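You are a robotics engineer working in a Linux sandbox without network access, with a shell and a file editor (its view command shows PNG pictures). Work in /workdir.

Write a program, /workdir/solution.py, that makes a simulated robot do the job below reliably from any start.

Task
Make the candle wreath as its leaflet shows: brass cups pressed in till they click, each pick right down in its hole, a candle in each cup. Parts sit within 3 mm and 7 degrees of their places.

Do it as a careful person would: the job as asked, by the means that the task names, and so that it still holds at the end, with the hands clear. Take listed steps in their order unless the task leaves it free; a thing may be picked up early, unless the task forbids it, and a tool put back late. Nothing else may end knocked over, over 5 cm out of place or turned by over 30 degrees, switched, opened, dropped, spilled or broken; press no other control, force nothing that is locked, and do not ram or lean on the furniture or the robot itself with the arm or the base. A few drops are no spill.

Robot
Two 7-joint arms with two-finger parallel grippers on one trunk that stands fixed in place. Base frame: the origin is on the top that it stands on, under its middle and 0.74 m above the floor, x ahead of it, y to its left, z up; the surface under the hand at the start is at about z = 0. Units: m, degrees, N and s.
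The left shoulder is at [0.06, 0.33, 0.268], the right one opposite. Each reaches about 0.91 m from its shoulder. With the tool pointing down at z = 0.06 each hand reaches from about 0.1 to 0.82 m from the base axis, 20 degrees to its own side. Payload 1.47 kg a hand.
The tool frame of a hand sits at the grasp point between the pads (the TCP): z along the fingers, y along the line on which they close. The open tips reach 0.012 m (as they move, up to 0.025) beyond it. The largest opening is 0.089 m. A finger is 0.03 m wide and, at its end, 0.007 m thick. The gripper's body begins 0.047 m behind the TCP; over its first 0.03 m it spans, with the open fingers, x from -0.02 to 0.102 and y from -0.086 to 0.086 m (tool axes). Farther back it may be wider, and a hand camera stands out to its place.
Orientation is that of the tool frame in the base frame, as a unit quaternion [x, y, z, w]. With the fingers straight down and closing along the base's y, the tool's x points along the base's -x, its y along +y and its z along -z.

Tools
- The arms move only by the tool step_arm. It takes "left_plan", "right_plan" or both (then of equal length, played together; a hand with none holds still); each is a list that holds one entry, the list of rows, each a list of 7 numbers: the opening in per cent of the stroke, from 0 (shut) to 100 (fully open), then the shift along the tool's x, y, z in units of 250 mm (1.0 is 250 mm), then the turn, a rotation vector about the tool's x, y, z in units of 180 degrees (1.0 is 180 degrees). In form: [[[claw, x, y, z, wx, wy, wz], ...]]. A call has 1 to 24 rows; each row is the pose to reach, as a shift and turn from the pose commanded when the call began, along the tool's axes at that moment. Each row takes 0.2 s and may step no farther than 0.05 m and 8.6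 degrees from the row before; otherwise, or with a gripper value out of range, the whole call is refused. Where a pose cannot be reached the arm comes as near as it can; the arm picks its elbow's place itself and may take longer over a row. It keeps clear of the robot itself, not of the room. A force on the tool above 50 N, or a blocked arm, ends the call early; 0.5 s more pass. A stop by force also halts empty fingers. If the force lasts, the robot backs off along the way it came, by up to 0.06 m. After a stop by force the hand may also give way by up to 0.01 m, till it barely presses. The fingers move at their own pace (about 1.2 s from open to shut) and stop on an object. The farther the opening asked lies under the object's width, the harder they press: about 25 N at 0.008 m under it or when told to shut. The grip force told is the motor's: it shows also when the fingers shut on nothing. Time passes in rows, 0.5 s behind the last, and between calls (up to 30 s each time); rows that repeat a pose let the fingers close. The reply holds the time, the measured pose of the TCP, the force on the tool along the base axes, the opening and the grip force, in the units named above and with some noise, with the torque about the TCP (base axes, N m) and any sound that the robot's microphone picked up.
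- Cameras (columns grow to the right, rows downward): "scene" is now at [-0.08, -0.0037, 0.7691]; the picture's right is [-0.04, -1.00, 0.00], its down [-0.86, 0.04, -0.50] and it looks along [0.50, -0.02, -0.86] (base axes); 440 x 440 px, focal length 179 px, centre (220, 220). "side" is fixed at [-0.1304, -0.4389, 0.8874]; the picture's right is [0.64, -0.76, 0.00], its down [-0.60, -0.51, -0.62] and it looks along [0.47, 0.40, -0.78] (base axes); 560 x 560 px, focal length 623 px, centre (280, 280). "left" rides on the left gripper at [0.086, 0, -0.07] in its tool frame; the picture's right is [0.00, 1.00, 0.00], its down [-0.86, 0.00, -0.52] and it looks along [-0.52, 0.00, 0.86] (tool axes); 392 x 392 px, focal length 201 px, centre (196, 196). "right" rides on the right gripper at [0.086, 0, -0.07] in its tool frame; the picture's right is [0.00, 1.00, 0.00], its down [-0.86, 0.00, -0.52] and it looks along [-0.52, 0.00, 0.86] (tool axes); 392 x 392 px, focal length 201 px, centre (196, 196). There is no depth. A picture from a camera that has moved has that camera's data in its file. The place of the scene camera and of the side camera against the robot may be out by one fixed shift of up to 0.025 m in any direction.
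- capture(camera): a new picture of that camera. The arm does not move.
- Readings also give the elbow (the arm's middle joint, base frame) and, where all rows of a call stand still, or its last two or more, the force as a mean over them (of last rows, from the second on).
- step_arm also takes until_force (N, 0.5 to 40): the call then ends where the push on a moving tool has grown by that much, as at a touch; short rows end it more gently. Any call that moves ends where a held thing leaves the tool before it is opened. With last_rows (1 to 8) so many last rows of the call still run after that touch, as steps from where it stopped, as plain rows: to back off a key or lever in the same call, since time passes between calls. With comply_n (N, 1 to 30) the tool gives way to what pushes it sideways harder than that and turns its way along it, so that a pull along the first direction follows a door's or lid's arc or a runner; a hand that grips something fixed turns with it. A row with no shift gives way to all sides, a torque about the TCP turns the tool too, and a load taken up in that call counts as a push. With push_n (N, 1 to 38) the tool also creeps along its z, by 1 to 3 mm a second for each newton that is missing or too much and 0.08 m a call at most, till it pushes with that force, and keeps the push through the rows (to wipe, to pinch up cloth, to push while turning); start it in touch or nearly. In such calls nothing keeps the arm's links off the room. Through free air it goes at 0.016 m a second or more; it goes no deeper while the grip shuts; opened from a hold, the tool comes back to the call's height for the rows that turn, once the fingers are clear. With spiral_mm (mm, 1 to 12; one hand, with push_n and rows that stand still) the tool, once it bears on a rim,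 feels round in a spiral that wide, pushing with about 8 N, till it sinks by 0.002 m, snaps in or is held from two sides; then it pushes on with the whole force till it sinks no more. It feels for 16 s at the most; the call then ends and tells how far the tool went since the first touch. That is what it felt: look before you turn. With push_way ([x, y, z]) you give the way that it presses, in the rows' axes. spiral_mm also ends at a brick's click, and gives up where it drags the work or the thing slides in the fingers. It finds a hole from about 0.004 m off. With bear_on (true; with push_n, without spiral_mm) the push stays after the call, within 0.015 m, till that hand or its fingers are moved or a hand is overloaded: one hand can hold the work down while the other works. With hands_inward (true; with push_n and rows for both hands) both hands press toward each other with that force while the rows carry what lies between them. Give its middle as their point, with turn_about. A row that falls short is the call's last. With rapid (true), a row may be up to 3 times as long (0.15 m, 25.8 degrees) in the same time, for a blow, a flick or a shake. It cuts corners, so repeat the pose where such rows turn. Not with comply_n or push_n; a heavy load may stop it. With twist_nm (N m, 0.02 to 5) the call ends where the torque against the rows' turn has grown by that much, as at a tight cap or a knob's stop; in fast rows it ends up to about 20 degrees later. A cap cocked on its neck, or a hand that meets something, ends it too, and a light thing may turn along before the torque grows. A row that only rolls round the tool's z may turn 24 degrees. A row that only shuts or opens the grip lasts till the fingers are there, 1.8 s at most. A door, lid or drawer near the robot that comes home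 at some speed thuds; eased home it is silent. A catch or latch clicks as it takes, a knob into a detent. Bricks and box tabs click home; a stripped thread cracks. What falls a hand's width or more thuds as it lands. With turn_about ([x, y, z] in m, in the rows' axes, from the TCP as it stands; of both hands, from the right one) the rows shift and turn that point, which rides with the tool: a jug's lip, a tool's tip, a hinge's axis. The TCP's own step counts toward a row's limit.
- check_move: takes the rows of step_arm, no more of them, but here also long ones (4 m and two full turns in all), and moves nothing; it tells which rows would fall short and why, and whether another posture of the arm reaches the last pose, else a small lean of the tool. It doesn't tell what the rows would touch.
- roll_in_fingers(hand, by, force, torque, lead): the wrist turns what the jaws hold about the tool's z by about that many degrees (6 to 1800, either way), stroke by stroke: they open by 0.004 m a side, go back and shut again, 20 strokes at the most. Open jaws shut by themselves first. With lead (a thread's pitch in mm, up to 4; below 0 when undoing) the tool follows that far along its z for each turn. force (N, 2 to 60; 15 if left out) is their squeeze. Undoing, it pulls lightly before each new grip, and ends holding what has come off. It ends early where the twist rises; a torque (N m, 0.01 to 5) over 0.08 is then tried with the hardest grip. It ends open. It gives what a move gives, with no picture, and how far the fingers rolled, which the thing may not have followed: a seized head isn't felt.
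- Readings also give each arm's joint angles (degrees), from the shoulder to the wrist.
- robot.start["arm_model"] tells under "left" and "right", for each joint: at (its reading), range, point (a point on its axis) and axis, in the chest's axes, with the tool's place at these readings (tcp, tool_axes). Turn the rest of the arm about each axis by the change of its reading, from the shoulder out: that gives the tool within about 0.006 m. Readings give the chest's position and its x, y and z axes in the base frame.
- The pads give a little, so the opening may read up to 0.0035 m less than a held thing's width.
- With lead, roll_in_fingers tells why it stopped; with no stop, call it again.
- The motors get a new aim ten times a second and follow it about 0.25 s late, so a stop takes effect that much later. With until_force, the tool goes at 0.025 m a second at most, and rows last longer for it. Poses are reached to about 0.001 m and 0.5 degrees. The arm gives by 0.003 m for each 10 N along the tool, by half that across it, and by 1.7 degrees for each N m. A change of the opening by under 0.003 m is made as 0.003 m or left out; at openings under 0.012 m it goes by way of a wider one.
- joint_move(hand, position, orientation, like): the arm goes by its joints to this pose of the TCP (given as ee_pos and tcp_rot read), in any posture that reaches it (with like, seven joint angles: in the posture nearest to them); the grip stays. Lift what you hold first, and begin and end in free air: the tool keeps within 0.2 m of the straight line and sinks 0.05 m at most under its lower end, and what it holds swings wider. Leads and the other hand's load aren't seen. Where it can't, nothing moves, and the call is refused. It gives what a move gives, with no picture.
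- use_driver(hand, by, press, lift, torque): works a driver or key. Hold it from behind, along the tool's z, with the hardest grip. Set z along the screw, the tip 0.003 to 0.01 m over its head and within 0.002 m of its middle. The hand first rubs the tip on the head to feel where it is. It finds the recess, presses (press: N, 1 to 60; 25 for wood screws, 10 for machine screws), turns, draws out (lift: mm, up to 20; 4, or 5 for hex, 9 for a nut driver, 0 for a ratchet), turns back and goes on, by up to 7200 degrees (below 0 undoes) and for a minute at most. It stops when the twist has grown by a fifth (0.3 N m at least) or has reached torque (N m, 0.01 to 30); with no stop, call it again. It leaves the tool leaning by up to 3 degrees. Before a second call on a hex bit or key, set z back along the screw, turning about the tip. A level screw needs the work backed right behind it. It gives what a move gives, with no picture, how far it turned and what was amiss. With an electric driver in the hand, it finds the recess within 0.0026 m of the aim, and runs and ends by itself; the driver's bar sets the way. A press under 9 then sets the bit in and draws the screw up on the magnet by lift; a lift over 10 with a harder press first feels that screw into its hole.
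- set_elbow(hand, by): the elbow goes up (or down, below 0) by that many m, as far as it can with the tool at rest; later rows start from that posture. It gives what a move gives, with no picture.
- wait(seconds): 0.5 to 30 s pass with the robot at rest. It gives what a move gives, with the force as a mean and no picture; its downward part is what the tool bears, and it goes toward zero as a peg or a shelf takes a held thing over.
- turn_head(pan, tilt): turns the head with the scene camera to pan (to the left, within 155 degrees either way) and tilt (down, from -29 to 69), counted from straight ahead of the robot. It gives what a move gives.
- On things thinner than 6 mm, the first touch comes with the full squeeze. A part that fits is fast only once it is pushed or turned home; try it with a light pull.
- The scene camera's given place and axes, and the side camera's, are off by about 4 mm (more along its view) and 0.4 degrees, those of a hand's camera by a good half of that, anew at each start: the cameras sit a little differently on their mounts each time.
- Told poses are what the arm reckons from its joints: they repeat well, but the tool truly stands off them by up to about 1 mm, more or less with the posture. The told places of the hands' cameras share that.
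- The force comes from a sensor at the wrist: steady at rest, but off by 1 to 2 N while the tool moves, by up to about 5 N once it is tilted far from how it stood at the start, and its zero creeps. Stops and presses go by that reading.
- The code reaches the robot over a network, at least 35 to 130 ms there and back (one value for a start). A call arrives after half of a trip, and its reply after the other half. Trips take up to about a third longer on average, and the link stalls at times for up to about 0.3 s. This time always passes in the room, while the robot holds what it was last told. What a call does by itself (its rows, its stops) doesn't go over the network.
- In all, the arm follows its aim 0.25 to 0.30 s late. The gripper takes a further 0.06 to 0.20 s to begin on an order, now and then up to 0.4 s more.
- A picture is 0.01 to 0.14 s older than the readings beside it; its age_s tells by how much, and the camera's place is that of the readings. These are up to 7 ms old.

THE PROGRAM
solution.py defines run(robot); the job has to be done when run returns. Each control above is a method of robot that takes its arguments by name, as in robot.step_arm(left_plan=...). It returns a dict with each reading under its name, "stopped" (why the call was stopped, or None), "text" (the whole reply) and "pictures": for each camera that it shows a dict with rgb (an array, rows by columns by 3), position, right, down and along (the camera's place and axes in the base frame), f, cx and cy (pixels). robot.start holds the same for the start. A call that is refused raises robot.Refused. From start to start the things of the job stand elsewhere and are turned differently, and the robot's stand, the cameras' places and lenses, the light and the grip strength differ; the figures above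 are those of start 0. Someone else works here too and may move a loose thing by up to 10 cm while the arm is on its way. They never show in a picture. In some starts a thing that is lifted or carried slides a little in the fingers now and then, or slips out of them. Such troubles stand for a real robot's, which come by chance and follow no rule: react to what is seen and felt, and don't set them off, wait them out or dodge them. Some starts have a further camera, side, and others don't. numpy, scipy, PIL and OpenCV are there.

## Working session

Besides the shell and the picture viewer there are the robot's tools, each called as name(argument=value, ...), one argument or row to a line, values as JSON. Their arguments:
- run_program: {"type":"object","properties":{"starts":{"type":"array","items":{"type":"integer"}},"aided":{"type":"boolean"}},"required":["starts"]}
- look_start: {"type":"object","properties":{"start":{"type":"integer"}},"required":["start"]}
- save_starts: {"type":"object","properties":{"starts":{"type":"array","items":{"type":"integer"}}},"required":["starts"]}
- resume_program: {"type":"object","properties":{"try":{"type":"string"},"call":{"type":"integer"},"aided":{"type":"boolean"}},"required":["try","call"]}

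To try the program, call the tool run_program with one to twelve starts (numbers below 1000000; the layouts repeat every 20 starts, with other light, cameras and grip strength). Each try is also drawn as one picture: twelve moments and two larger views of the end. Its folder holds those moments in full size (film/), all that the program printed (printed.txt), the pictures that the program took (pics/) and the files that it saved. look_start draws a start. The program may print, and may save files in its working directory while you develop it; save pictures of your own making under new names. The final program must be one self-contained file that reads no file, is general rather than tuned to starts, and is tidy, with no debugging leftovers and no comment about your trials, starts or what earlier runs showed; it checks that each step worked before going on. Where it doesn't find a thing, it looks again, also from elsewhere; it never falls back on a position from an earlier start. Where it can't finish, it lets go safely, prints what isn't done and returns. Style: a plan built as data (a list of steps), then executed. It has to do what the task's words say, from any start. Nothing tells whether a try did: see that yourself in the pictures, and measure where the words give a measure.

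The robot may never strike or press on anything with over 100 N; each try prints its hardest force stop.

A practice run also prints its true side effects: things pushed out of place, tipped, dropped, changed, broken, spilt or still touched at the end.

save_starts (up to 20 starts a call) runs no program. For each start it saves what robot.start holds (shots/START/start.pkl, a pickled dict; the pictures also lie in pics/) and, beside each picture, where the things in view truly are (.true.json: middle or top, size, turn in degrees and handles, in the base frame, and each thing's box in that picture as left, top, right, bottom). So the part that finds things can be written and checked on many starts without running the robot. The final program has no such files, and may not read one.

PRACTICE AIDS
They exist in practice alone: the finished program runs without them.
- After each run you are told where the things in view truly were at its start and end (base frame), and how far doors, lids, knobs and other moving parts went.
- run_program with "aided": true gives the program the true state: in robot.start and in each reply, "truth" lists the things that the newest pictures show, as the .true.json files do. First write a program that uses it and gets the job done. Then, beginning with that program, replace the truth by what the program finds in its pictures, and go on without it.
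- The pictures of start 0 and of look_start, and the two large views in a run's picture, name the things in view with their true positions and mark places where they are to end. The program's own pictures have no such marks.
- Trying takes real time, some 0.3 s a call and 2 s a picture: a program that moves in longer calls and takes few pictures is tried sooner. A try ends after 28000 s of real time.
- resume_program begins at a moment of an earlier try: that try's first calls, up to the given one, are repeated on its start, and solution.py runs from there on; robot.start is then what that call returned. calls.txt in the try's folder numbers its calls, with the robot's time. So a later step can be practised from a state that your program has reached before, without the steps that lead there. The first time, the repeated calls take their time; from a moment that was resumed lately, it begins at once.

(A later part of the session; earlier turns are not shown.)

```bash
cd /workdir; cat src/a_head.py src/c_kit.py src/e_hand.py; cat dev/t52.py; cat dev/note.py
```

```text
"""Make the candle wreath: cups, then picks, then candles, in the leaflet's order.

The ring is found in the first pictures, and both hand cameras are calibrated on its marks. Parts
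are found by laying their shapes over colour maps of the hand cameras' pictures. Each step of PLAN
takes one part to one hole, and is checked by the jaws, by touch and by a picture.
"""
import itertools
from collections import Counter, namedtuple

import cv2
import numpy as np
from scipy.optimize import least_squares
from scipy.spatial.transform import Rotation

# ---------------------------------------------------------------------------------- the kit

class Kind:
    """A kind of part. Its first piece is its main one, and its first grip is the one to seat it
    with. It sinks by `sink` into its socket. It can be laid down at the elevations in `rests`, the
    handiest first, and may also be found at those in `perches`."""

    def __init__(self, name, pieces, grips=(), sink=0, rests=(), perches=()):
        self.name, self.pieces, self.colour = name, pieces, pieces[0].colour
        self.grips, self.sink, self.rests, self.perches = grips, sink, rests, perches


# The height on the part's axis, its width there, and how far past that point the fingertips may go.
Grip = namedtuple("Grip", "height width depths")
FIRM = 0.004  # the least depth of a grip that a part is seated with

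STEM = [Piece("wood", [(0, 0.008), (0.009, 0.008)]),
        Piece("wood", [(-0.017, 0.002), (-0.012, 0.0035), (0.014, 0.0035)])]
BALL_HEIGHT = 0.031
BALL = [(BALL_HEIGHT + 0.0185 * np.sin(a), 0.0185 * np.cos(a)) for a in np.radians(range(-80, 81, 20))]
BY_COLLAR = Grip(0.003, 0.016, (0.006, 0.004, 0.001))


def ball_pick(name, colour):
    by_ball = Grip(BALL_HEIGHT, 0.037, (0.009, 0.007, 0.005, 0.002, -0.001, -0.004))
    return Kind(name, [Piece(colour, BALL), *STEM], [by_ball, BY_COLLAR], 0.017, (20,))


BOXWOOD = ball_pick("boxwood pick", "green")
EUCALYPTUS = ball_pick("eucalyptus pick", "teal")
POMPOM = ball_pick("pompom pick", "grey")
BALL_PICKS = (BOXWOOD, EUCALYPTUS, POMPOM)
SUNFLOWER = Kind("sunflower pick",
                 [Piece("gold", [(0.030, 0.0185), (0.033, 0.0185)]),
                  Piece("dark", [(0.033, 0.008), (0.038, 0.005)]),
                  Piece("green", [(0.028, 0.0105), (0.030, 0.012)]),
                  Piece("green", [(0.014, 0.004), (0.028, 0.009)]), *STEM],
                 [Grip(0.031, 0.039, (0.008, 0.006, 0.004, 0.001, -0.003, -0.006)), BY_COLLAR],
                 0.017, (20,), (90, 55, -20, -90))
CUP = Kind("brass cup",
           [Piece("gold", [(0.002, 0.0144), (0.0242, 0.0144)]),
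            Piece("gold", [(0.0005, 0.0192), (0.0025, 0.0192)]),
            Piece("gold", [(-0.0115, 0.003), (-0.008, 0.0052), (0.001, 0.0052)])],
           [Grip(0.016, 0.0294, (0.010, 0.008, 0.006, 0.004, 0.001, -0.002)), Grip(-0.007, 0.0104, (0.004,))],
           0.0115, (44, -12), (90, -90))
CANDLE = Kind("candle",
              [Piece("red", [(0, 0.0095), (0.004, 0.011), (0.081, 0.011), (0.089, 0.007), (0.092, 0.002)])],
              [Grip(height, 0.022, (0.012, 0.009, 0.006, 0.002, -0.001)) for height in (0.068, 0.045, 0.018)],
              0.018, (90, 0), (40,))

# The ring's sixteen holes, counted from the one farthest from the robot, and what goes in each.
PATTERN = [SUNFLOWER, EUCALYPTUS, CUP, BOXWOOD, POMPOM, EUCALYPTUS, CUP, BOXWOOD] * 2
RING_TOP, RING_INNER, RING_OUTER, HOLE_CIRCLE, MARK_RADIUS = 0.032, 0.085, 0.1375, 0.111, 0.013
CUP_FLOOR = 0.007

# Where each kind seats in the rack on the ring's left; the right one is its mirror image.
RACK = [(kind, (x, y, z)) for kind, z, places in [
    (BOXWOOD, 0.028, [(-0.105, 0.21), (-0.105, 0.28)]),
    (EUCALYPTUS, 0.028, [(-0.035, 0.21), (-0.035, 0.28)]),
    (SUNFLOWER, 0.028, [(0.035, 0.21)]),
    (POMPOM, 0.028, [(0.035, 0.28)]),
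    (CANDLE, 0.009, [(0.105, 0.21), (0.105, 0.28)]),
    (CUP, 0.028, [(-0.035, 0.35), (0.035, 0.35)])] for x, y in places]

KINDS = (CUP, BOXWOOD, EUCALYPTUS, SUNFLOWER, POMPOM, CANDLE)  # in the leaflet's order
Step = namedtuple("Step", "kind hole")
PLAN = [Step(kind, hole) for kind in KINDS
        for hole, marked in enumerate(PATTERN) if marked is (CUP if kind is CANDLE else kind)]


def mark_of(hole):
    """The hole with the disc printed round it, as a flat kind."""
    if PATTERN[hole] is CUP:
        discs = [("dark", 0.0056)]
    else:
        discs = [(PATTERN[hole].colour, MARK_RADIUS), ("white", 0.0055), ("dark", 0.004)]
    pieces = [Piece(colour, [(n * 1e-5, r), ((n + 1) * 1e-5, r)]) for n, (colour, r) in enumerate(discs)]
    return Kind("mark", pieces)


MARKS = [mark_of(hole) for hole in range(16)]
HOLES = np.array([turn("z", 22.5 * hole) @ (HOLE_CIRCLE, 0, RING_TOP) for hole in range(16)])


class Scene:
    """The bench, the ring and the parts, as far as they are known."""

    def __init__(self, bench):
        """The bench's frame lies on the table under the middle of the board."""
        self.bench, self.ring, self.parts = bench, bench, []
        base, leaflet = Pose((0, 0, 0)), bench @ Pose((0.17, 0, 0), turn("y", 31))
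        self.boxes = [
            Box(bench, (-0.42, -0.635, -0.1), (0.36, 0.65, 0), "table"),
            Box(bench, (-0.165, -0.4, 0), (0.165, 0.4, 0.008), "wood"),
            Box(bench, (-0.133, 0.181, 0), (0.133, 0.379, 0.028), "wood"),
            Box(bench, (-0.133, -0.379, 0), (0.133, -0.181, 0.028), "wood"),
            Box(leaflet, (-0.003, -0.213, 0), (0.2, 0.213, 0.335)),
            Box(bench, (-1, -1, -1), (1, -0.625, 2)),  # side wall
            Box(bench, (0.36, -1, -1), (1, 1, 2)),  # back wall
            Box(bench, (0.16, -1, 0.66), (1, 1, 2)),  # shelf
            Box(base, (-0.06, -0.06, 0), (0.11, 0.06, 0.17)),  # foot of the camera mast
            Box(base, (-0.04, -0.04, 0), (0.04, 0.04, 0.8)),
            Box(base, (-0.01, 0.26, 0), (0.13, 0.40, 0.33)),  # shoulders
            Box(base, (-0.01, -0.40, 0), (0.13, -0.26, 0.33))]

    def seat(self, step):
        """The pose that this step's part has when it is home."""
        return Pose(self.ring.out(HOLES[step.hole]) + UP * CUP_FLOOR * (step.kind is CANDLE))

    def clearance(self, balls, without=()):
        """How far each ball (x, y, z, radius) is from the nearest thing, as far as that matters."""
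        points, local = balls[..., :3], self.ring.into(balls[..., :3])
        radius = norm(local[..., :2])
        result = np.max([RING_INNER - radius, radius - RING_OUTER, local[..., 2] - RING_TOP], 0)
        middle = points.reshape(-1, 3).mean(0)
        reach = (norm(points - middle) + balls[..., 3]).max() + 0.03
        for box in self.boxes:
            if box.distance(middle) < reach:
                result = np.minimum(result, box.distance(points))
        for part in self.parts:
            if part.state != "held" and part not in without and part.distance(middle) < reach:
                near = norm(points - part.centre) < balls[..., 3] + 0.075
                result[near] = np.minimum(result[near], part.distance(points[near]))
        return result - balls[..., 3]

    def cast(self, eye, rays, parts, marks=True):
        """The colour (its number, or -1 if unknown) and the depth that each ray sees, with these parts."""
        colour, depth = np.full(rays.shape[:-1], -1), np.full(rays.shape[:-1], np.inf)

        def paint(hit, name):
            colour[hit < depth] = COLOURS.index(name) if name else -1
            np.minimum(depth, hit, out=depth)

        for box in self.boxes:
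            paint(box.entry(eye, rays), box.colour)
        for height in (0.01, 0.017, 0.024, RING_TOP):
            hit = (height - eye[2]) / np.minimum(rays[..., 2], -1e-6)
            spot = self.ring.into(eye + rays * hit[..., None])
            on = (norm(spot[..., :2]) > RING_INNER) & (norm(spot[..., :2]) < RING_OUTER)
            paint(np.where(on, hit, np.inf), "white" if height == RING_TOP else "shade")
        for centre, mark in zip(HOLES, MARKS) if marks else ():
            disc = mark.pieces[0]
            paint(np.where(norm(spot - centre) < disc.profile[0, 1], hit - 1e-5, np.inf), disc.colour)
        for part in parts:
            paint(part.entry(eye, rays), part.kind.colour)
        return colour, depth


# ---------------------------------------------------------------------------------- the arms

STROKE = 0.0888
CAMERA, SIGHT = np.array([0.086, 0, -0.07]), np.array([-0.518, 0, 0.855])  # in the tool's frame
# A finger from its tip back: (how far back the section ends, its thickness).
FINGER = [(0.019, 0.007), (0.036, 0.013), (0.05, 0.025), (0.075, 0.05)]


def fingertip(opening):
    """How far the fingertips reach past the TCP; they swing on an arc."""
    return np.sqrt(0.055 ** 2 - (opening / 2 - 0.0089) ** 2) - 0.03


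def finger_corners(opening, margin=0.0):
    """Two corners of each box that the fingers are made of, in the tool's frame."""
    tip, starts = fingertip(opening), [0] + [end for end, _ in FINGER]
    return [((-0.015 - margin, side * (opening / 2 - margin / 2), tip - end),
             (0.015 + margin, side * (opening / 2 + thickness + margin), tip - start + margin))
            for side in (1, -1) for start, (end, thickness) in zip(starts, FINGER)]


def hand_boxes(tool, opening):
    """What the hand hides from its own camera."""
    corners = finger_corners(opening, 0.001) + [((-0.03, -0.1, -0.08), (0.024, 0.1, -0.042))]
    return [Box(tool, low, high) for low, high in corners]


def finger_balls(opening):
    """Points on the fingers, as balls (x, y, z, radius) in the tool's frame."""
    backs = [(0, 0), (0, 0.007), (0.009, 0), (0.009, 0.007), (0.019, 0), (0.019, 0.013),
             (0.028, 0.013), (0.036, 0), (0.036, 0.022), (0.048, 0.03)]
    return np.array([(x, side * (opening / 2 + out), fingertip(opening) - back, 0)
                     for side in (1, -1) for back, out in backs for x in (-0.015, -0.005, 0.005, 0.015)])


# The gripper's body, its camera and the wrist, each with a few millimetres to spare.
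HAND_BALLS = np.array(
    [(0, y, -0.066, 0.027) for y in (-0.062, -0.031, 0, 0.031, 0.062)]
    + [(0.088, 0, -0.078, 0.036), (0.062, 0, -0.115, 0.032), (-0.048, 0, -0.125, 0.04),
       (0, 0.025, -0.105, 0.045), (0, -0.025, -0.105, 0.045)]
    + [(0, 0, z, 0.056) for z in (-0.15, -0.19, -0.23, -0.27)])


def placed(balls, pose):
    return np.column_stack([pose.out(balls[:, :3]), balls[:, 3]])


class Setback(Exception):
    """Something didn't go as planned; the step is tried anew."""


class Arm:
    """One arm: its kinematics, its moves and its camera."""

    def __init__(self, robot, name):
        self.robot, self.name, self.side = robot, name, 1 if name == "left" else -1
        model, chest = robot.start["arm_model"][name], np.array(robot.start["chest position"])
        self.zero, self.limits = np.radians(model["at"]), np.radians(model["range"])
        self.points, self.axes = chest + model["point"], np.array(model["axis"])
        self.axes /= norm(self.axes)[:, None]
        self.end = Pose(chest + model["tcp"], Rotation.from_matrix(np.transpose(model["tool_axes"])).as_matrix())
        self.camera_error, self.white = np.zeros(6), 200.0
        self.part = self.hold = None  # the held part, and its pose in the tool's frame
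        self.heard = ""  # the last sound
        self.read(robot.start)
        self.aim, self.jaws = self.tool, STROKE

    def chain(self, joints):
        """The tool's pose at these joint angles, and each joint's place and axis."""
        link, points, axes = Pose((0, 0, 0)), [], []
        for point, axis, angle in zip(self.points, self.axes, joints - self.zero):
            points.append(link.out(point))
            axes.append(link.R @ axis)
            rotation = twist(axis * angle)
            link = link @ Pose(point - rotation @ point, rotation)
        return link @ self.end, np.array(points), np.array(axes)

    def solve(self, pose):
        """Joint angles with the elbow up that reach the pose well within all limits, or None."""
        wrist = pose.out((0, 0, -0.27)) - self.points[0]
        bearing, yaw = np.arctan2(wrist[1], wrist[0]), np.arctan2(-pose.R[0, 1], pose.R[1, 1])
        roll = self.side * (yaw - bearing) % (2 * np.pi) - np.pi
        joints = np.array([-self.side * bearing, 0, 0, 2.1, 0, 1.1, roll])
        for _ in range(40):
            tool, points, axes = self.chain(joints)
            error = np.concatenate([pose.p - tool.p, cv2.Rodrigues(pose.R @ tool.R.T)[0][:, 0]])
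            if norm(error) < 3e-4:
                inside = np.all((joints > self.limits[:, 0] + 0.12) & (joints < self.limits[:, 1] - 0.12))
                return joints if inside and joints[5] > 0.4 and joints[3] > 0.5 else None
            slopes = np.vstack([np.cross(axes, tool.p - points).T, axes.T])
            slopes[:, 2] = 0
            change = slopes.T @ np.linalg.solve(slopes @ slopes.T + 1e-5 * np.eye(6), error)
            joints = joints + change * min(1, 0.4 / np.abs(change).max())
        return None

    def balls(self, joints):
        """The tool's pose at these joint angles, and balls that enclose the arm's links."""
        tool, points, axes = self.chain(joints)
        back = axes[4] * np.sign(axes[4] @ (points[3] - points[4]))
        links = [(*points[2], 0.08), (*points[3], 0.12), (*points[4], 0.1)]
        links += [(*(points[4] + back * length), 0.07) for length in (0.08, 0.16, 0.24, 0.32)]
        return tool, np.array(links)

    def read(self, reply):
        def reading(key):
            return reply[f"{self.name}_{key}"]

        self.tool = Pose(reading("ee_pos"), Rotation.from_quat(reading("tcp_rot")).as_matrix())
        self.joints, self.opening = np.radians(reading("joint angles")), reading("opening")
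        self.heard = str(reply.get("heard") or self.heard)
        if self.part:
            self.part.pose = self.tool @ self.hold
            if self.opening < self.width - 0.006:
                raise Setback(f"the {self.part.kind.name} left the fingers")
        return reply["stopped"] if "stopped" in reply else None

    def take(self, part):
        self.part, self.hold, self.width = part, self.tool.inverse() @ part.pose, self.opening
        part.state = "held"

    def jump(self, pose, joints):
        """Go to the pose by the joints, in hops that are short enough to be taken directly."""
        hops = np.linspace(self.joints, joints, 2 + int(np.abs(joints - self.joints).max() / 2.1))
        for stop, like in [*((self.chain(hop)[0], hop) for hop in hops[1:-1]), (pose, joints)]:
            reply = self.robot.joint_move(
                hand=self.name, position=stop.p.tolist(), like=np.degrees(like).tolist(),
                orientation=Rotation.from_matrix(stop.R).as_quat().tolist())
            self.aim = stop
            if self.finish(reply) or norm(self.tool.p - stop.p) > 0.005:
                raise Setback(f"the {self.name} arm was stopped on its way")

    def line(self, pose, step=0.012, force=None):
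        """Go straight to the pose, or till the push has grown by the force. True if it stopped."""
        shift = self.aim.into(pose.p)
        rotation = Rotation.from_matrix(self.aim.R.T @ pose.R).as_rotvec()
        count = int(np.clip(np.ceil(max(norm(shift) / step, norm(rotation) / 0.08)), 1, 24))
        options = {"until_force": force} if force else {}
        reply = self.play([(shift * n / count, rotation * n / count) for n in range(1, count + 1)], **options)
        self.aim = pose
        return self.finish(reply)

    def wiggle(self, force):
        """Push straight down with this force, while the tool goes twice round a small level circle."""
        circle = [turn("z", angle) @ (0.0013, 0, 0) for angle in np.linspace(0, 720, 15)]
        moves = [(shift @ self.aim.R, np.zeros(3)) for shift in [*circle, 0 * UP, 0 * UP]]
        self.finish(self.play(moves, push_n=force, push_way=(-UP @ self.aim.R).tolist()))
        self.aim = self.aim.shifted(UP * (self.tool.p - self.aim.p))

    def play(self, moves, **options):
        rows = [[100 * self.jaws / STROKE, *(shift / 0.25), *(rotation / np.pi)] for shift, rotation in moves]
        return self.robot.step_arm(**{f"{self.name}_plan": [np.array(rows).tolist()]}, **options)

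    def finish(self, reply):
        try:
            return bool(self.read(reply))
        finally:
            if reply["stopped"]:
                self.aim = self.tool

    def set_jaws(self, opening):
        if abs(opening - self.jaws) > 0.001:
            self.jaws = opening
            self.line(self.aim)

    def let_go(self, opening):
        self.part.state, self.part = "loose", None
        self.set_jaws(opening)

    def look(self):
        picture = self.robot.capture(camera=self.name)["pictures"][self.name]
        return View(picture, self.camera_error, self.white, hand_boxes(self.tool, self.opening))


from st import *
import json
MOUNT=Pose(CAMERA,np.column_stack([(0,1,0),(-0.855,0,-0.518),SIGHT]))
def load_view(f,err=np.zeros(6),white=200.):
    j=json.load(open(f[:-4]+'.json')); j['rgb']=cv2.imread(f)[...,::-1]; v=View(j,err,white); v.hand=hand_boxes(v.told@MOUNT.inverse(),STROKE); return v
def setup(run):
    F=sorted(glob.glob(f'/workdir/runs/{run}/pics/*_left.png'))[1:]
    views=[load_view(f) for f in F[:4]]
    ring=find_ring(views[1],(0.36,0),0.15,[0])[1]; err,white,ring=calibrate(views,ring)
    sc=Scene(ring); views=[load_view(f,err,white) for f in F[-4:]]
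    done={s:Part(s.kind,sc.seat(s),'placed') for s in PLAN}; sc.parts=list(done.values())
    for v in views:
        r=refit_ring(v,sc,{s.hole:p for s,p in done.items() if s.kind is not CANDLE},4)
        if r:
            sc.ring=r
            for s,p in done.items(): p.pose=sc.seat(s)
    return sc,done,views
if __name__=='__main__':
  for run in sorted(glob.glob('/workdir/runs/016_*')):
    run=run.split('/')[-1]; sc,done,views=setup(run); out=[]; t=time.time()
    for s,p in done.items():
        P=[Patch(v,sc,p,0.015) for v in views]
        pose=fit(p.kind,p.pose,P,(0.002,0.002,0.008),(3,3,0) if s.kind is CANDLE else (0,0,0)); q=match(p.kind,pose,P); d=(pose.p-p.pose.p)*1e3
        out.append('%s%d %.1f/%.1f/%.0f/%.2f'%(s.kind.name[:2],s.hole,d[2],norm(d[:2]),angle_between(pose.z,UP),q.score))
    print(run,' | '.join(out),'%.0fs'%(time.time()-t),flush=True)


# ---- development log
import time as _time, os as _os
_S = {'n': 0, 'ims': []}
def _mm(v): return '(' + ' '.join('%.1f' % x for x in np.array(v) * 1e3) + ')'
def _ae(z): return 'az%d el%.1f' % (np.degrees(np.arctan2(z[1], z[0])), np.degrees(np.arcsin(np.clip(z[2], -1, 1))))
def _draw(view, kind, pose, tag, size=200):
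    c = view.project(pose.out(np.array([0, 0, kind.pieces[0].height * 0.6]))); dist = norm(pose.p - view.camera.p)
    half = int((0.06 if kind.name == 'candle' else 0.042) * view.focal / dist); m = np.round(c)
    im = cv2.getRectSubPix(view.rgb, (2 * half + 1, 2 * half + 1), (float(m[0]), float(m[1]))); k = size / (2 * half + 1)
    im = cv2.resize((255 * np.clip(im / 255., 0, 1) ** 0.7).astype(np.uint8), (size, size), interpolation=cv2.INTER_CUBIC)
    for pc in kind.pieces:
        uv = (view.project(pose.out(pc.points)) - m + half + .5) * k - .5
        cv2.polylines(im, [cv2.convexHull((uv * 16).astype(np.int32))], True, (255, 0, 255), 1, cv2.LINE_AA, 4)
    cv2.putText(im, '%s %s' % (_S.get('step', ''), tag), (2, 12), 0, 0.45, (255, 0, 0)); _S['ims'].append(im)
def _truth(part):
    T = [t for t in _S.get('truth') or [] if t['name'].split()[-2:][0] in part.kind.name or part.kind.name in t['name']]
    if not T: return ''
    c = part.pose.out(UP * {'candle': 0.046, 'sunflower pick': 0.011}.get(part.kind.name, 0.0168))
    t = min(T, key=lambda t: norm(np.array(t['centre']) - c))
    return ' TRUE-est %s tilt %s' % (_mm(np.array(t['centre']) - c), t.get('tilt'))
def _save():
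    ims = _S['ims']
    for n in range(0, len(ims), 40):
        b = ims[n:n + 40]; b = b + [b[0] * 0] * (-len(b) % 8)
        cv2.imwrite('fits%d.png' % (n // 40), np.vstack([np.hstack(b[i:i + 8]) for i in range(0, len(b), 8)])[..., ::-1])
class _Spy:
    def __init__(s, r): s._r = r
    def __getattr__(s, k):
        f = getattr(s._r, k)
        if k in ('start', 'Refused'): return f
        def g(**kw):
            _S['n'] += 1
            if k == 'joint_move': _mv('jump %s to %s like %s' % (kw['hand'], _mm(kw['position']), np.round(kw['like']).astype(int)), kw['orientation'] and np.round(kw['orientation'], 4).tolist())
            try: r = f(**kw)
            except Exception as e: _mv('   refused', e); _S['n'] -= 1; raise
            if k == 'joint_move': _mv('   got', _mm(r[kw['hand'] + '_ee_pos']), np.round(r[kw['hand'] + '_joint angles']).astype(int), r.get('stopped') or '')
            _S['t'] = r.get('t', _S.get('t')); _S['last'] = r if 't' in r and k != 'capture' else _S.get('last')
            if k == 'capture': _S['truth'] = r.get('truth'); _S.setdefault('truths', []).append(r.get('truth'))
            if r.get('heard') or (r.get('stopped') and kw.get('until_force', 99) > 5.5 and 'spiral_mm' not in kw): LOG('   !', k, kw.get('until_force'), 'heard', r.get('heard'), 'stopped', str(r.get('stopped'))[:110])
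            return r
        return g
def LOG(*a):
    with open('log.txt', 'a') as f: print('[%d %.0f]' % (_S['n'], _S.get('t') or 0), *a, file=f)
def _mv(*a):
    with open('moves.txt', 'a') as f: print('[%d %.0f]' % (_S['n'], _S.get('t') or 0), *a, file=f)
def _dump(tag):
    import pickle
    job = _S.get('job')
    if not job or not job.scene: return
    sc = job.scene; pz = lambda p: p and (p.p, p.R); ix = lambda p: sc.parts.index(p) if p in sc.parts else None
    d = dict(tag=tag, call=_S['n'], step=_S.get('step'), start={k: v for k, v in job.robot.start.items() if k != 'pictures'}, bench=pz(sc.bench), ring=pz(sc.ring),
             parts=[(p.kind.name, pz(p.pose), p.state) for p in sc.parts], done={PLAN.index(s): ix(p) for s, p in job.done.items()}, in_work=ix(job.in_work),
             arms=[dict(camera_error=a.camera_error, white=a.white, aim=pz(a.aim), tool=pz(a.tool), hold=pz(a.hold), jaws=a.jaws, opening=a.opening, joints=a.joints, part=ix(a.part), width=getattr(a, 'width', 0)) for a in job.arms])
    with open('states.pkl', 'ab') as f: pickle.dump(d, f)
class _Stop(BaseException): pass
def NOTE(what, *a):
    if what == 'step' and PLAN.index(a[0]) >= _S.get('until', 99): raise _Stop()
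    if what == 'attempt': return _dump('attempt')
    job = _S.get('job'); B = job.scene.bench if job and job.scene else None
    F = lambda arm: _S['last'][arm.name + '_ft_force']
    if what == 'start': _S['job'] = a[0]
    elif what == 'step': _S['step'] = PLAN.index(a[0]); LOG('== step', _S['step'], a[0].kind.name, a[0].hole)
    elif what == 'examine':
        LOG('examine', a[0].name, _mm(B.into(a[1].p)), _ae(a[1].z), '%.2f %.2f' % a[2], _truth(Part(a[0], a[1])))
        for v in a[3]: _draw(v, a[0], a[1], 'examine')
        if _S.get('keep'):
            import pickle
            pz = lambda p: (p.p, p.R)
            with open('exam.pkl', 'ab') as f: pickle.dump(dict(call=_S['n'], kind=a[0].name, pose=pz(a[1]), q=tuple(a[2]), point=a[4], truth=_S.get('truths', [])[-3:], bench=pz(B), ring=pz(job.scene.ring),
                parts=[(p.kind.name, pz(p.pose), p.state) for p in job.scene.parts], views=[dict(rgb=v.rgb.round().astype(np.uint8), told=pz(v.told), camera=pz(v.camera), focal=v.focal, middle=v.middle, white=v.white, hand=[(pz(b.pose), b.half) for b in v.hand]) for v in a[3]]), f)
    elif what in ('pick', 'check'):
        LOG(what, a[0].state, _mm(B.into(a[1].p)), 'moved', _mm(a[1].p - a[0].pose.p), '%.2f %.2f' % a[2], _truth(Part(a[0].kind, a[1]))); _draw(a[3], a[0].kind, a[1], what)
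    elif what == 'grip': LOG('grip', a[0].name, 'opening', a[0].opening, 'skew %.0f lean %.0f' % (angle_between(-a[0].tool.z, a[1].pose.z), angle_between(-a[0].tool.z, UP)), 'depth %.1f' % ((fingertip(a[0].opening) - a[0].tool.into(a[1].pose.out(UP * min(a[1].kind.grips, key=lambda g: abs(g.width - a[0].opening) * 10 + abs(a[0].tool.into(a[1].pose.out(UP * g.height))[0])).height))[2]) * 1e3), 'F', F(a[0]))
    elif what == 'hand':
        LOG('hand', 'moved', _mm(a[0].tool.R.T @ (a[2].out(UP * a[1].kind.pieces[0].height) - a[1].centre)), 'tilt %.1f' % angle_between(a[2].z, a[1].pose.z), '%.2f %.2f' % a[3], 'op', a[0].opening, _truth(Part(a[1].kind, a[2]))); _draw(a[4], a[1].kind, a[2], what)
    elif what == 'seat': LOG('seat', a[1] and _mm((a[1].out(HOLES[a[0]]) - job.scene.ring.out(HOLES[a[0]]))[:2]), a[1] and 'yaw %.2f' % (a[1].yaw - B.yaw))
    elif what in ('touch', 'press', 'wiggle', 'spiral_mm'): LOG(what, 'at', _mm(a[0].tool.p - a[1].p), 'F', F(a[0]), bool(_S['last']['stopped']))
    elif what == 'lay': LOG('lay', _mm(B.into(a[1].pose.p)), _ae(a[1].pose.z), 'off %.1f' % ((a[0].tool.p - a[2].p)[2] * 1e3), 'lean %.0f' % angle_between(-a[0].tool.z, UP), 'F', F(a[0]))
    elif what == 'end': LOG('end', len(job.done))
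    elif what == 'inspect':
        M = [match(a[1].kind, a[1].pose, [Patch(v, job.scene, a[1])]) for v in a[2]]; LOG('inspect', a[0].kind.name, a[0].hole, ' '.join('%.2f/%.2f' % m for m in M))
    elif what == 'trouble':
        if not isinstance(a[0], Setback):
            import traceback; LOG('EXCEPTION', traceback.format_exc())
    elif what == 'stem': LOG('stem %.2f %.2f' % a[0])
    else: LOG(what, *a)
_run = run
_print = print
def print(*a, **k):
    if 'file' not in k: LOG('PRINT', *a); _dump(str(a[0]))
    if 'file' in k or not _S.get('quiet'): _print(*a, **k)
def run(robot):
    try: _run(_Spy(robot))
    except _Stop: pass
    except Exception:
        import traceback; LOG(traceback.format_exc()); raise
    finally: _save()
```

```bash
cd /workdir; cat src/d_vis.py
```

```text
# ---------------------------------------------------------------------------------- seeing

# Shades of each colour, with the ring's top as white: the mean and the spread of
# (log red/green, log blue/green, log green).
SHADES = {
    "table": [((-0.14, 0.17, -0.35), (0.035, 0.05, 0.35))],
    "wood": [((0.12, -0.21, -0.25), (0.035, 0.06, 0.25)), ((0.16, -0.27, -0.8), (0.045, 0.08, 0.3))],
    "white": [((0.0, 0.0, 0.0), (0.03, 0.04, 0.25))],
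    "shade": [((0.08, -0.1, -0.75), (0.035, 0.05, 0.3))],
    "dark": [((0.15, -0.24, -1.7), (0.08, 0.13, 0.35))],
    "gold": [((0.41, -0.9, -0.35), (0.07, 0.2, 0.2)), ((0.3, -1.15, -0.7), (0.09, 0.25, 0.4)),
             ((0.45, -1.7, -1.3), (0.12, 0.35, 0.45)), ((0.55, -1.0, -2.1), (0.15, 0.3, 0.4)),
             ((0.15, -0.75, -0.1), (0.08, 0.15, 0.25)), ((0.02, -0.4, 0.25), (0.04, 0.15, 0.15))],
    "green": [((-0.52, -0.72, -0.45), (0.12, 0.16, 0.25)), ((-0.42, -0.8, -1.1), (0.17, 0.22, 0.5))],
    "teal": [((-0.3, 0.04, -0.12), (0.05, 0.04, 0.2)), ((-0.31, 0.0, -0.7), (0.06, 0.05, 0.35)),
             ((-0.25, -0.04, -1.4), (0.08, 0.07, 0.35))],
    "grey": [((-0.01, 0.07, -0.9), (0.035, 0.045, 0.4)), ((0.02, 0.04, -1.6), (0.05, 0.06, 0.45))],
    "red": [((0.93, -0.13, -1.4), (0.15, 0.13, 0.4)), ((0.55, -0.05, -0.9), (0.13, 0.1, 0.3))]}
COLOURS = list(SHADES)

Match = namedtuple("Match", "score seen")


class View:
    """A picture and its camera. `error` corrects the told camera pose; `hand` hides some of it."""

    def __init__(self, picture, error=np.zeros(6), white=200.0, hand=()):
        axes = np.stack([picture[name] for name in ("right", "down", "along")], 1)
        self.told = Pose(picture["position"], Rotation.from_matrix(axes).as_matrix())
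        self.focal, self.middle = picture["f"], np.array([picture["cx"], picture["cy"]]) - 0.5
        self.rgb = cv2.GaussianBlur(picture["rgb"].astype(np.float32), (0, 0), 0.6)
        self.size = np.array(self.rgb.shape[1::-1])
        self.white, self.hand = white, hand
        self.correct(error)

    def correct(self, error):
        self.camera = self.told @ Pose(error[:3], twist(error[3:]))

    def project(self, points):
        local = self.camera.into(points)
        return local[..., :2] / np.maximum(local[..., 2:], 0.01) * self.focal + self.middle

    def rays(self, pixels):
        flat = (pixels - self.middle) / self.focal
        local = np.concatenate([flat, np.ones_like(flat[..., :1])], -1)
        return local / norm(local)[..., None] @ self.camera.R.T

    def sample(self, points):
        """The colours at a grid of points."""
        return cv2.remap(self.rgb, self.project(points).astype(np.float32), None, cv2.INTER_LINEAR,
                         borderMode=cv2.BORDER_REPLICATE)

    def misfit(self, pixels):
        """For each colour, how badly these pixels fit it."""
        level = np.log(self.rgb[pixels[..., 1], pixels[..., 0]] / self.white + 0.03)
        red, green, blue = np.moveaxis(level, -1, 0)
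        tone = np.stack([red - green, blue - green, green], -1)
        gaps = [np.min([norm((tone - mean) / spread) for mean, spread in shades], 0)
                for shades in SHADES.values()]
        return np.minimum(3 * np.log1p(np.square(gaps) / 4), 8)


class Patch:
    """A window of a view that tells, pixel by pixel, what speaks for a colour (up to 1) or against
    it (down to -1), beyond what the scene already explains. It surrounds a part, if one is given."""

    def __init__(self, view, scene, part=None, margin=0.008):
        self.view, low, high, self.stride = view, np.zeros(2), view.size, 2
        if part:
            outline = view.project(part.points)
            border = margin * view.focal / norm(part.centre - view.camera.p) + 4
            low = np.clip(outline.min(0) - border, 0, view.size - 2)
            high = np.clip(outline.max(0) + border, low + 2, view.size)
            self.stride = 1 + int(np.sqrt(np.prod(high - low)) / 110)
        spans = [np.arange(int(a), int(b), self.stride) for a, b in zip(low, high)]
        self.pixels = np.stack(np.meshgrid(*spans), -1)
        eye, rays = view.camera.p, view.rays(self.pixels)
        others = [other for other in scene.parts if other is not part]
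        colour, depth = scene.cast(eye, rays, others, not part or part.kind.name != "mark")
        for box in view.hand:
            colour[np.isfinite(box.entry(eye, rays))] = -1
        if part:
            front = part.entry(eye, rays, 0.003)
            colour[np.isfinite(front) & (front > depth + 0.002)] = -1
        self.known, self.misfit = colour >= 0, view.misfit(self.pixels)
        self.expected = np.array([cv2.dilate(np.uint8(colour == n), np.ones((3, 3))) > 0
                                  for n in range(len(COLOURS))])
        self.cache = {}

    def odds(self, colour):
        if colour not in self.cache:
            n = COLOURS.index(colour)
            others = self.misfit + np.where(self.expected, 0, 2.5)
            others[n][~self.expected[n]] = np.inf
            self.cache[colour] = np.clip((others.min(0) - self.misfit[n]) / 2.5, -1, 1) * self.known
        return self.cache[colour]

    def cover(self, kind, pose, blur=1.5, grow=0.0):
        """For each of the kind's colours, how far it covers each pixel in this pose."""
        free, result = 1.0, {}
        toward = pose.z @ (self.view.camera.p - pose.p)
        for piece in sorted(kind.pieces, key=lambda piece: -piece.height * toward):
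            points = self.view.project(pose.out(piece.points))
            hull = points[cv2.convexHull(points.astype(np.float32), returnPoints=False)[:, 0]]
            sides = np.roll(hull, -1, 0) - hull
            normals = sides[:, ::-1] * (1, -1) / (norm(sides)[:, None] + 1e-9)
            across = normals[:, :1] * self.pixels[0, :, 0] - (normals * hull).sum(1)[:, None]
            outside = (across[:, None] + (normals[:, 1:] * self.pixels[:, 0, 1])[..., None]).max(0)
            share = np.clip(0.5 - (outside - grow) / (blur * self.stride), 0, 1)
            result[piece.colour] = result.get(piece.colour, 0) + free * share
            free = free * (1 - share)
        return result

    def gain(self, kind, pose):
        """How much of the window the part would explain in this pose."""
        return sum((share * self.odds(colour)).sum() for colour, share in self.cover(kind, pose).items())


def match(kind, pose, patches, colour=None):
    """How well the part's (main) colour fills its outline and no more, and how much of it shows."""
    colour, hit, wrong, seen = colour or kind.colour, 0.0, 1e-9, 0.0
    for patch in patches:
        odds, cover = patch.odds(colour), patch.cover(kind, pose)
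        rim = sum(patch.cover(kind, pose, grow=5).values()) - sum(cover.values())
        weight = 1 / max(cover[colour].sum(), 100)
        hit += weight * (cover[colour] * np.maximum(odds, 0)).sum()
        wrong += weight * (cover[colour] * np.maximum(-odds, 0) + rim * np.maximum(odds, 0)).sum()
        seen = max(seen, weight * (cover[colour] * np.abs(odds)).sum())
    return Match(hit / (hit + wrong), seen)


def fit(kind, pose, patches, shifts, tilts=(0, 0, 0), axes=np.eye(3), blurs=(4, 1.5)):
    """The pose that suits the patches best, within these spreads (m, degrees) along the axes."""
    spread = np.concatenate([shifts, np.radians(tilts), [0.5]])
    free, pivot = spread > 0, pose.out(UP * kind.pieces[0].height)

    def posed(x):
        change = np.zeros(7)
        change[free] = x * spread[free]
        rotation = twist(axes @ change[3:6])
        return Pose(pivot + axes @ change[:3] + rotation @ (pose.p - pivot), rotation @ pose.R), change[6]

    def residuals(x, blur):
        trial, grow = posed(x)
        return np.concatenate([x] + [
            (0.4 * patch.stride * np.sqrt(np.abs(odds)) * (share - (odds > 0))).ravel()
            for patch in patches for colour, share in patch.cover(kind, trial, blur, grow).items()
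            for odds in [patch.odds(colour)]])

    x = np.zeros(free.sum())
    for blur in blurs:
        for _ in range(12):
            now = residuals(x, blur)
            slopes = np.array([(residuals(x + 1e-3 * way, blur) - now) / 1e-3 for way in np.eye(len(x))])
            step = -np.linalg.solve(slopes @ slopes.T, slopes @ now)
            best = min((1, 2.5), key=lambda gain: np.sum(residuals(x + gain * step, blur) ** 2))
            x = x + best * step
            if np.sum((step @ slopes) ** 2) < 0.05 * blur:
                break
    return posed(x)[0]


def ball_at(centre, colour):
    return Part(Kind("ball", [Piece(colour, BALL)]), Pose(centre - UP * BALL_HEIGHT))


def locate(colour, point, views, scene):
    """The middle of a thing of this colour that lies near the point."""
    patches = [Patch(view, scene, ball_at(point, colour), 0.055) for view in views]
    span = np.arange(-0.036, 0.037, 0.004)
    shifts = np.array(list(itertools.product(span, span, span))).reshape(len(span), -1, 3)
    votes = -5 * norm(shifts)
    for patch in patches:
        size = 0.01 * patch.view.focal / norm(point - patch.view.camera.p) / patch.stride
        odds = cv2.GaussianBlur(np.maximum(patch.odds(colour), 0), (0, 0), size)
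        pixels = (patch.view.project(point + shifts) - patch.pixels[0, 0]) / patch.stride
        votes += np.sqrt(cv2.remap(odds, pixels.astype(np.float32), None, cv2.INTER_LINEAR))
    ball = ball_at(point + shifts.reshape(-1, 3)[votes.argmax()], colour)
    return fit(ball.kind, ball.pose, patches, (0.01,) * 3, blurs=(3,)).out(UP * BALL_HEIGHT)


def find_stem(kind, centre, views, scene):
    """The axes of a ball pick. Its stem shows as a bright ridge, and as wood where none is expected."""
    ways = np.array([aimed(137.5 * n, np.degrees(np.arcsin(1 - n / 400))) for n in np.arange(0.5, 800)])
    heights = np.concatenate([np.linspace(-0.013, -0.003, 5), np.linspace(0.001, 0.009, 5)])
    radii = np.where(heights < 0, 0.0035, 0.008)[:, None]
    spine = centre + ways[:, None, :, 2] * (heights - BALL_HEIGHT)[:, None]
    gaps = scene.clearance(np.dstack([spine, np.broadcast_to(radii, (*spine.shape[:2], 1))]))
    scores = np.where(gaps.min(1) > -0.005, 0.0, -np.inf)
    parts = [*scene.parts, ball_at(centre, kind.colour)]
    for view in views:
        eye = view.camera.p
        side = np.cross(ways[:, None, :, 2], (centre - eye) / norm(centre - eye))
        level = [np.log(view.sample(spine + side / norm(side)[..., None] * offset)[..., 0] + 15)
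                 for offset in (radii - 0.0018, radii + 0.002, 0.0018 - radii, -0.002 - radii)]
        ridge = np.tanh(np.minimum(level[0] - level[1], level[2] - level[3]) / 0.15) * norm(side)
        colour, depth = scene.cast(eye, (spine - eye) / norm(spine - eye)[..., None], parts)
        misfit = view.misfit(np.clip(view.project(spine).round().astype(int), 0, view.size - 1))
        wood = (np.take_along_axis(misfit, colour[None], 0)[0] - misfit[COLOURS.index("wood")]) * (colour >= 0)
        scores += ((ridge + np.clip(wood / 2.5, -1, 1)) * (depth > norm(spine - eye) - 0.003)).mean(1)
    return ways[scores.argmax()]


def fit_loose(kind, point, views, scene):
    """The pose of a part that lies near this point in any way, its match and how much it explains."""
    height, centre = kind.pieces[0].height, locate(kind.colour, point, views, scene)
    if kind in BALL_PICKS:
        ways = [find_stem(kind, centre, views, scene)]
    else:
        ways = [aimed(azimuth, elevation) for elevation in (*kind.rests, *kind.perches)
                for azimuth in range(0, 360, 20 if abs(elevation) < 90 else 360)]
    poses = [Pose(centre - height * R[:, 2], R) for R in ways]
    patches = [Patch(view, scene, ball_at(centre, kind.colour), 0.045 if kind is CANDLE else 0.025)
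               for view in views]

    def gain(pose):
        return sum(patch.gain(kind, pose) * patch.stride ** 2 for patch in patches)

    distinct = []
    for pose in sorted(poses, key=gain, reverse=True):
        if len(distinct) < 5 and all(angle_between(pose.z, other.z) > 50 for other in distinct):
            distinct.append(pose)
    if len(distinct) > 1:
        distinct = [fit(kind, pose, patches, (0.01,) * 3, (25,) * 3, blurs=(3,)) for pose in distinct]
    pose = max(distinct, key=gain)
    close = [Patch(view, scene, Part(kind, pose)) for view in views]
    pose = fit(kind, pose, close, (0.005,) * 3, (10,) * 3, blurs=(1.5,))
    return pose, match(kind, pose, close), gain(pose)


def blobs(patch, colour, scene):
    """Where patches of this colour lie that the scene doesn't explain, the largest first."""
    mask = cv2.morphologyEx(np.uint8(patch.odds(colour) > 0.4), cv2.MORPH_OPEN, np.ones((2, 2)))
    mask = cv2.morphologyEx(mask, cv2.MORPH_CLOSE, np.ones((3, 3)))
    count, labels = cv2.connectedComponents(mask)
    eye, found = patch.view.camera.p, []
    for n in range(1, count):
        ray = patch.view.rays(patch.pixels[labels == n].mean(0))
        depth = scene.cast(eye, ray[None], [])[1][0] + 0.016 / min(ray[2], -0.1)
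        area = (labels == n).sum() * (patch.stride * depth / patch.view.focal) ** 2
        if 0.00025 < area < 0.008 and depth < 0.55:
            found.append((area, eye + ray * depth))
    return [point for _, point in sorted(found, key=lambda blob: -blob[0])]


def ring_template(yaw, pitch):
    """The ring as seen from above, in log colours."""
    span = np.arange(-0.15, 0.15 + pitch / 2, pitch)
    grid = np.stack(np.broadcast_arrays(span[:, None], span, RING_TOP), -1) @ turn("z", yaw)
    radius = norm(grid[..., :2])
    names = np.where((radius > RING_INNER) & (radius < RING_OUTER), "white", "wood")
    for centre, mark in zip(HOLES, MARKS):
        for disc in mark.pieces:
            names[norm(grid - centre) < disc.profile[0, 1]] = disc.colour
    image = np.zeros(grid.shape, np.float32)
    for name, (((red, blue, green), _), *_) in SHADES.items():
        image[names == name] = (green + red, green, green + blue)
    return cv2.GaussianBlur(image, (0, 0), 0.8)


def find_ring(view, near, reach, yaws, pitch=0.003):
    """How well the ring matches in the view at best, and its pose there."""
    span = np.arange(-reach - 0.15, reach + 0.15, pitch)
    grid = np.stack(np.broadcast_arrays(near[0] + span[:, None], near[1] + span, RING_TOP), -1)
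    image, best = np.log(view.sample(grid) + 10), (-1, None)
    for yaw in yaws:
        template = ring_template(yaw, pitch)
        scores = cv2.matchTemplate(image, template, cv2.TM_CCOEFF_NORMED)
        row, column = np.array(np.unravel_index(scores.argmax(), scores.shape)) + len(template) // 2
        if scores.max() > best[0]:
            best = scores.max(), Pose(grid[row, column] * (1, 1, 0), turn("z", yaw))
    return best


def find_holes(view, scene, seated, spread=0.004):
    """The holes that show by their marks, or by the parts seated in them, and where they are."""
    found = {}
    for hole, mark in enumerate(MARKS):
        part = seated.get(hole) or Part(mark, Pose(scene.ring.out(HOLES[hole])))
        patches = [Patch(view, scene, part, margin=spread)]
        pose = fit(part.kind, part.pose, patches, (spread, spread, 0), blurs=(2.5, 1.2))
        quality = match(part.kind, pose, patches)
        if quality.score > 0.6 and quality.seen > 0.4:
            found[hole] = pose.p
    return list(found), np.reshape(list(found.values()), (-1, 3))


def refit_ring(view, scene, seated, hole):
    """The ring's pose as the view shows it, truest at this hole; None if too little of it shows."""
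    holes, points = find_holes(view, scene, seated)
    if len(holes) < 3:
        return None
    spreads = 0.0003 + 0.008 * norm(HOLES[holes] - HOLES[hole])[:, None]

    def moved(x):
        return scene.ring @ Pose((x[0], x[1], 0), twist(UP * x[2]))

    def residuals(x):
        return np.append((moved(x).out(HOLES[holes]) - points)[:, :2] / spreads, x[2] / 0.03)

    return moved(least_squares(residuals, np.zeros(3), loss="soft_l1", x_scale=0.01).x)


def calibrate(views, ring):
    """From views of the ring: the camera's mounting error, its white, and the ring's pose."""
    rings = [find_ring(view, ring.p, 0.045, ring.yaw + np.arange(-4, 5, 2), 0.0015)[1] for view in views]
    blank = HOLES[:, None] * np.array([(1.17, 1.17, 1), (0.83, 0.83, 1)])
    white = np.median([view.sample(pose.out(blank)) for view, pose in zip(views, rings)], (0, 1, 2))
    sightings = []
    for view, pose in zip(views, rings):
        view.white = white
        holes, points = find_holes(view, Scene(pose), {}, 0.005)
        sightings.append((HOLES[holes], view.project(points)))

    def residuals(x):
        pose, errors = Pose((x[0], x[1], 0), twist(UP * x[2])), [x[3:6] / 0.005, x[6:] / 0.008]
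        for view, (holes, pixels) in zip(views, sightings):
            view.correct(x[3:])
            errors.append((view.project(pose.out(holes)) - pixels).ravel())
        return np.concatenate(errors)

    start = [*rings[0].p[:2], np.radians(ring.yaw), 0, 0, 0, 0, 0, 0]
    x = least_squares(residuals, start, loss="soft_l1", f_scale=0.3, x_scale=0.01).x
    errors = np.abs(residuals(x)[6:])
    if len(errors) < 40 or np.median(errors) > 0.5:
        return None
    return x[3:], white, Pose((x[0], x[1], 0), twist(UP * x[2]))
```

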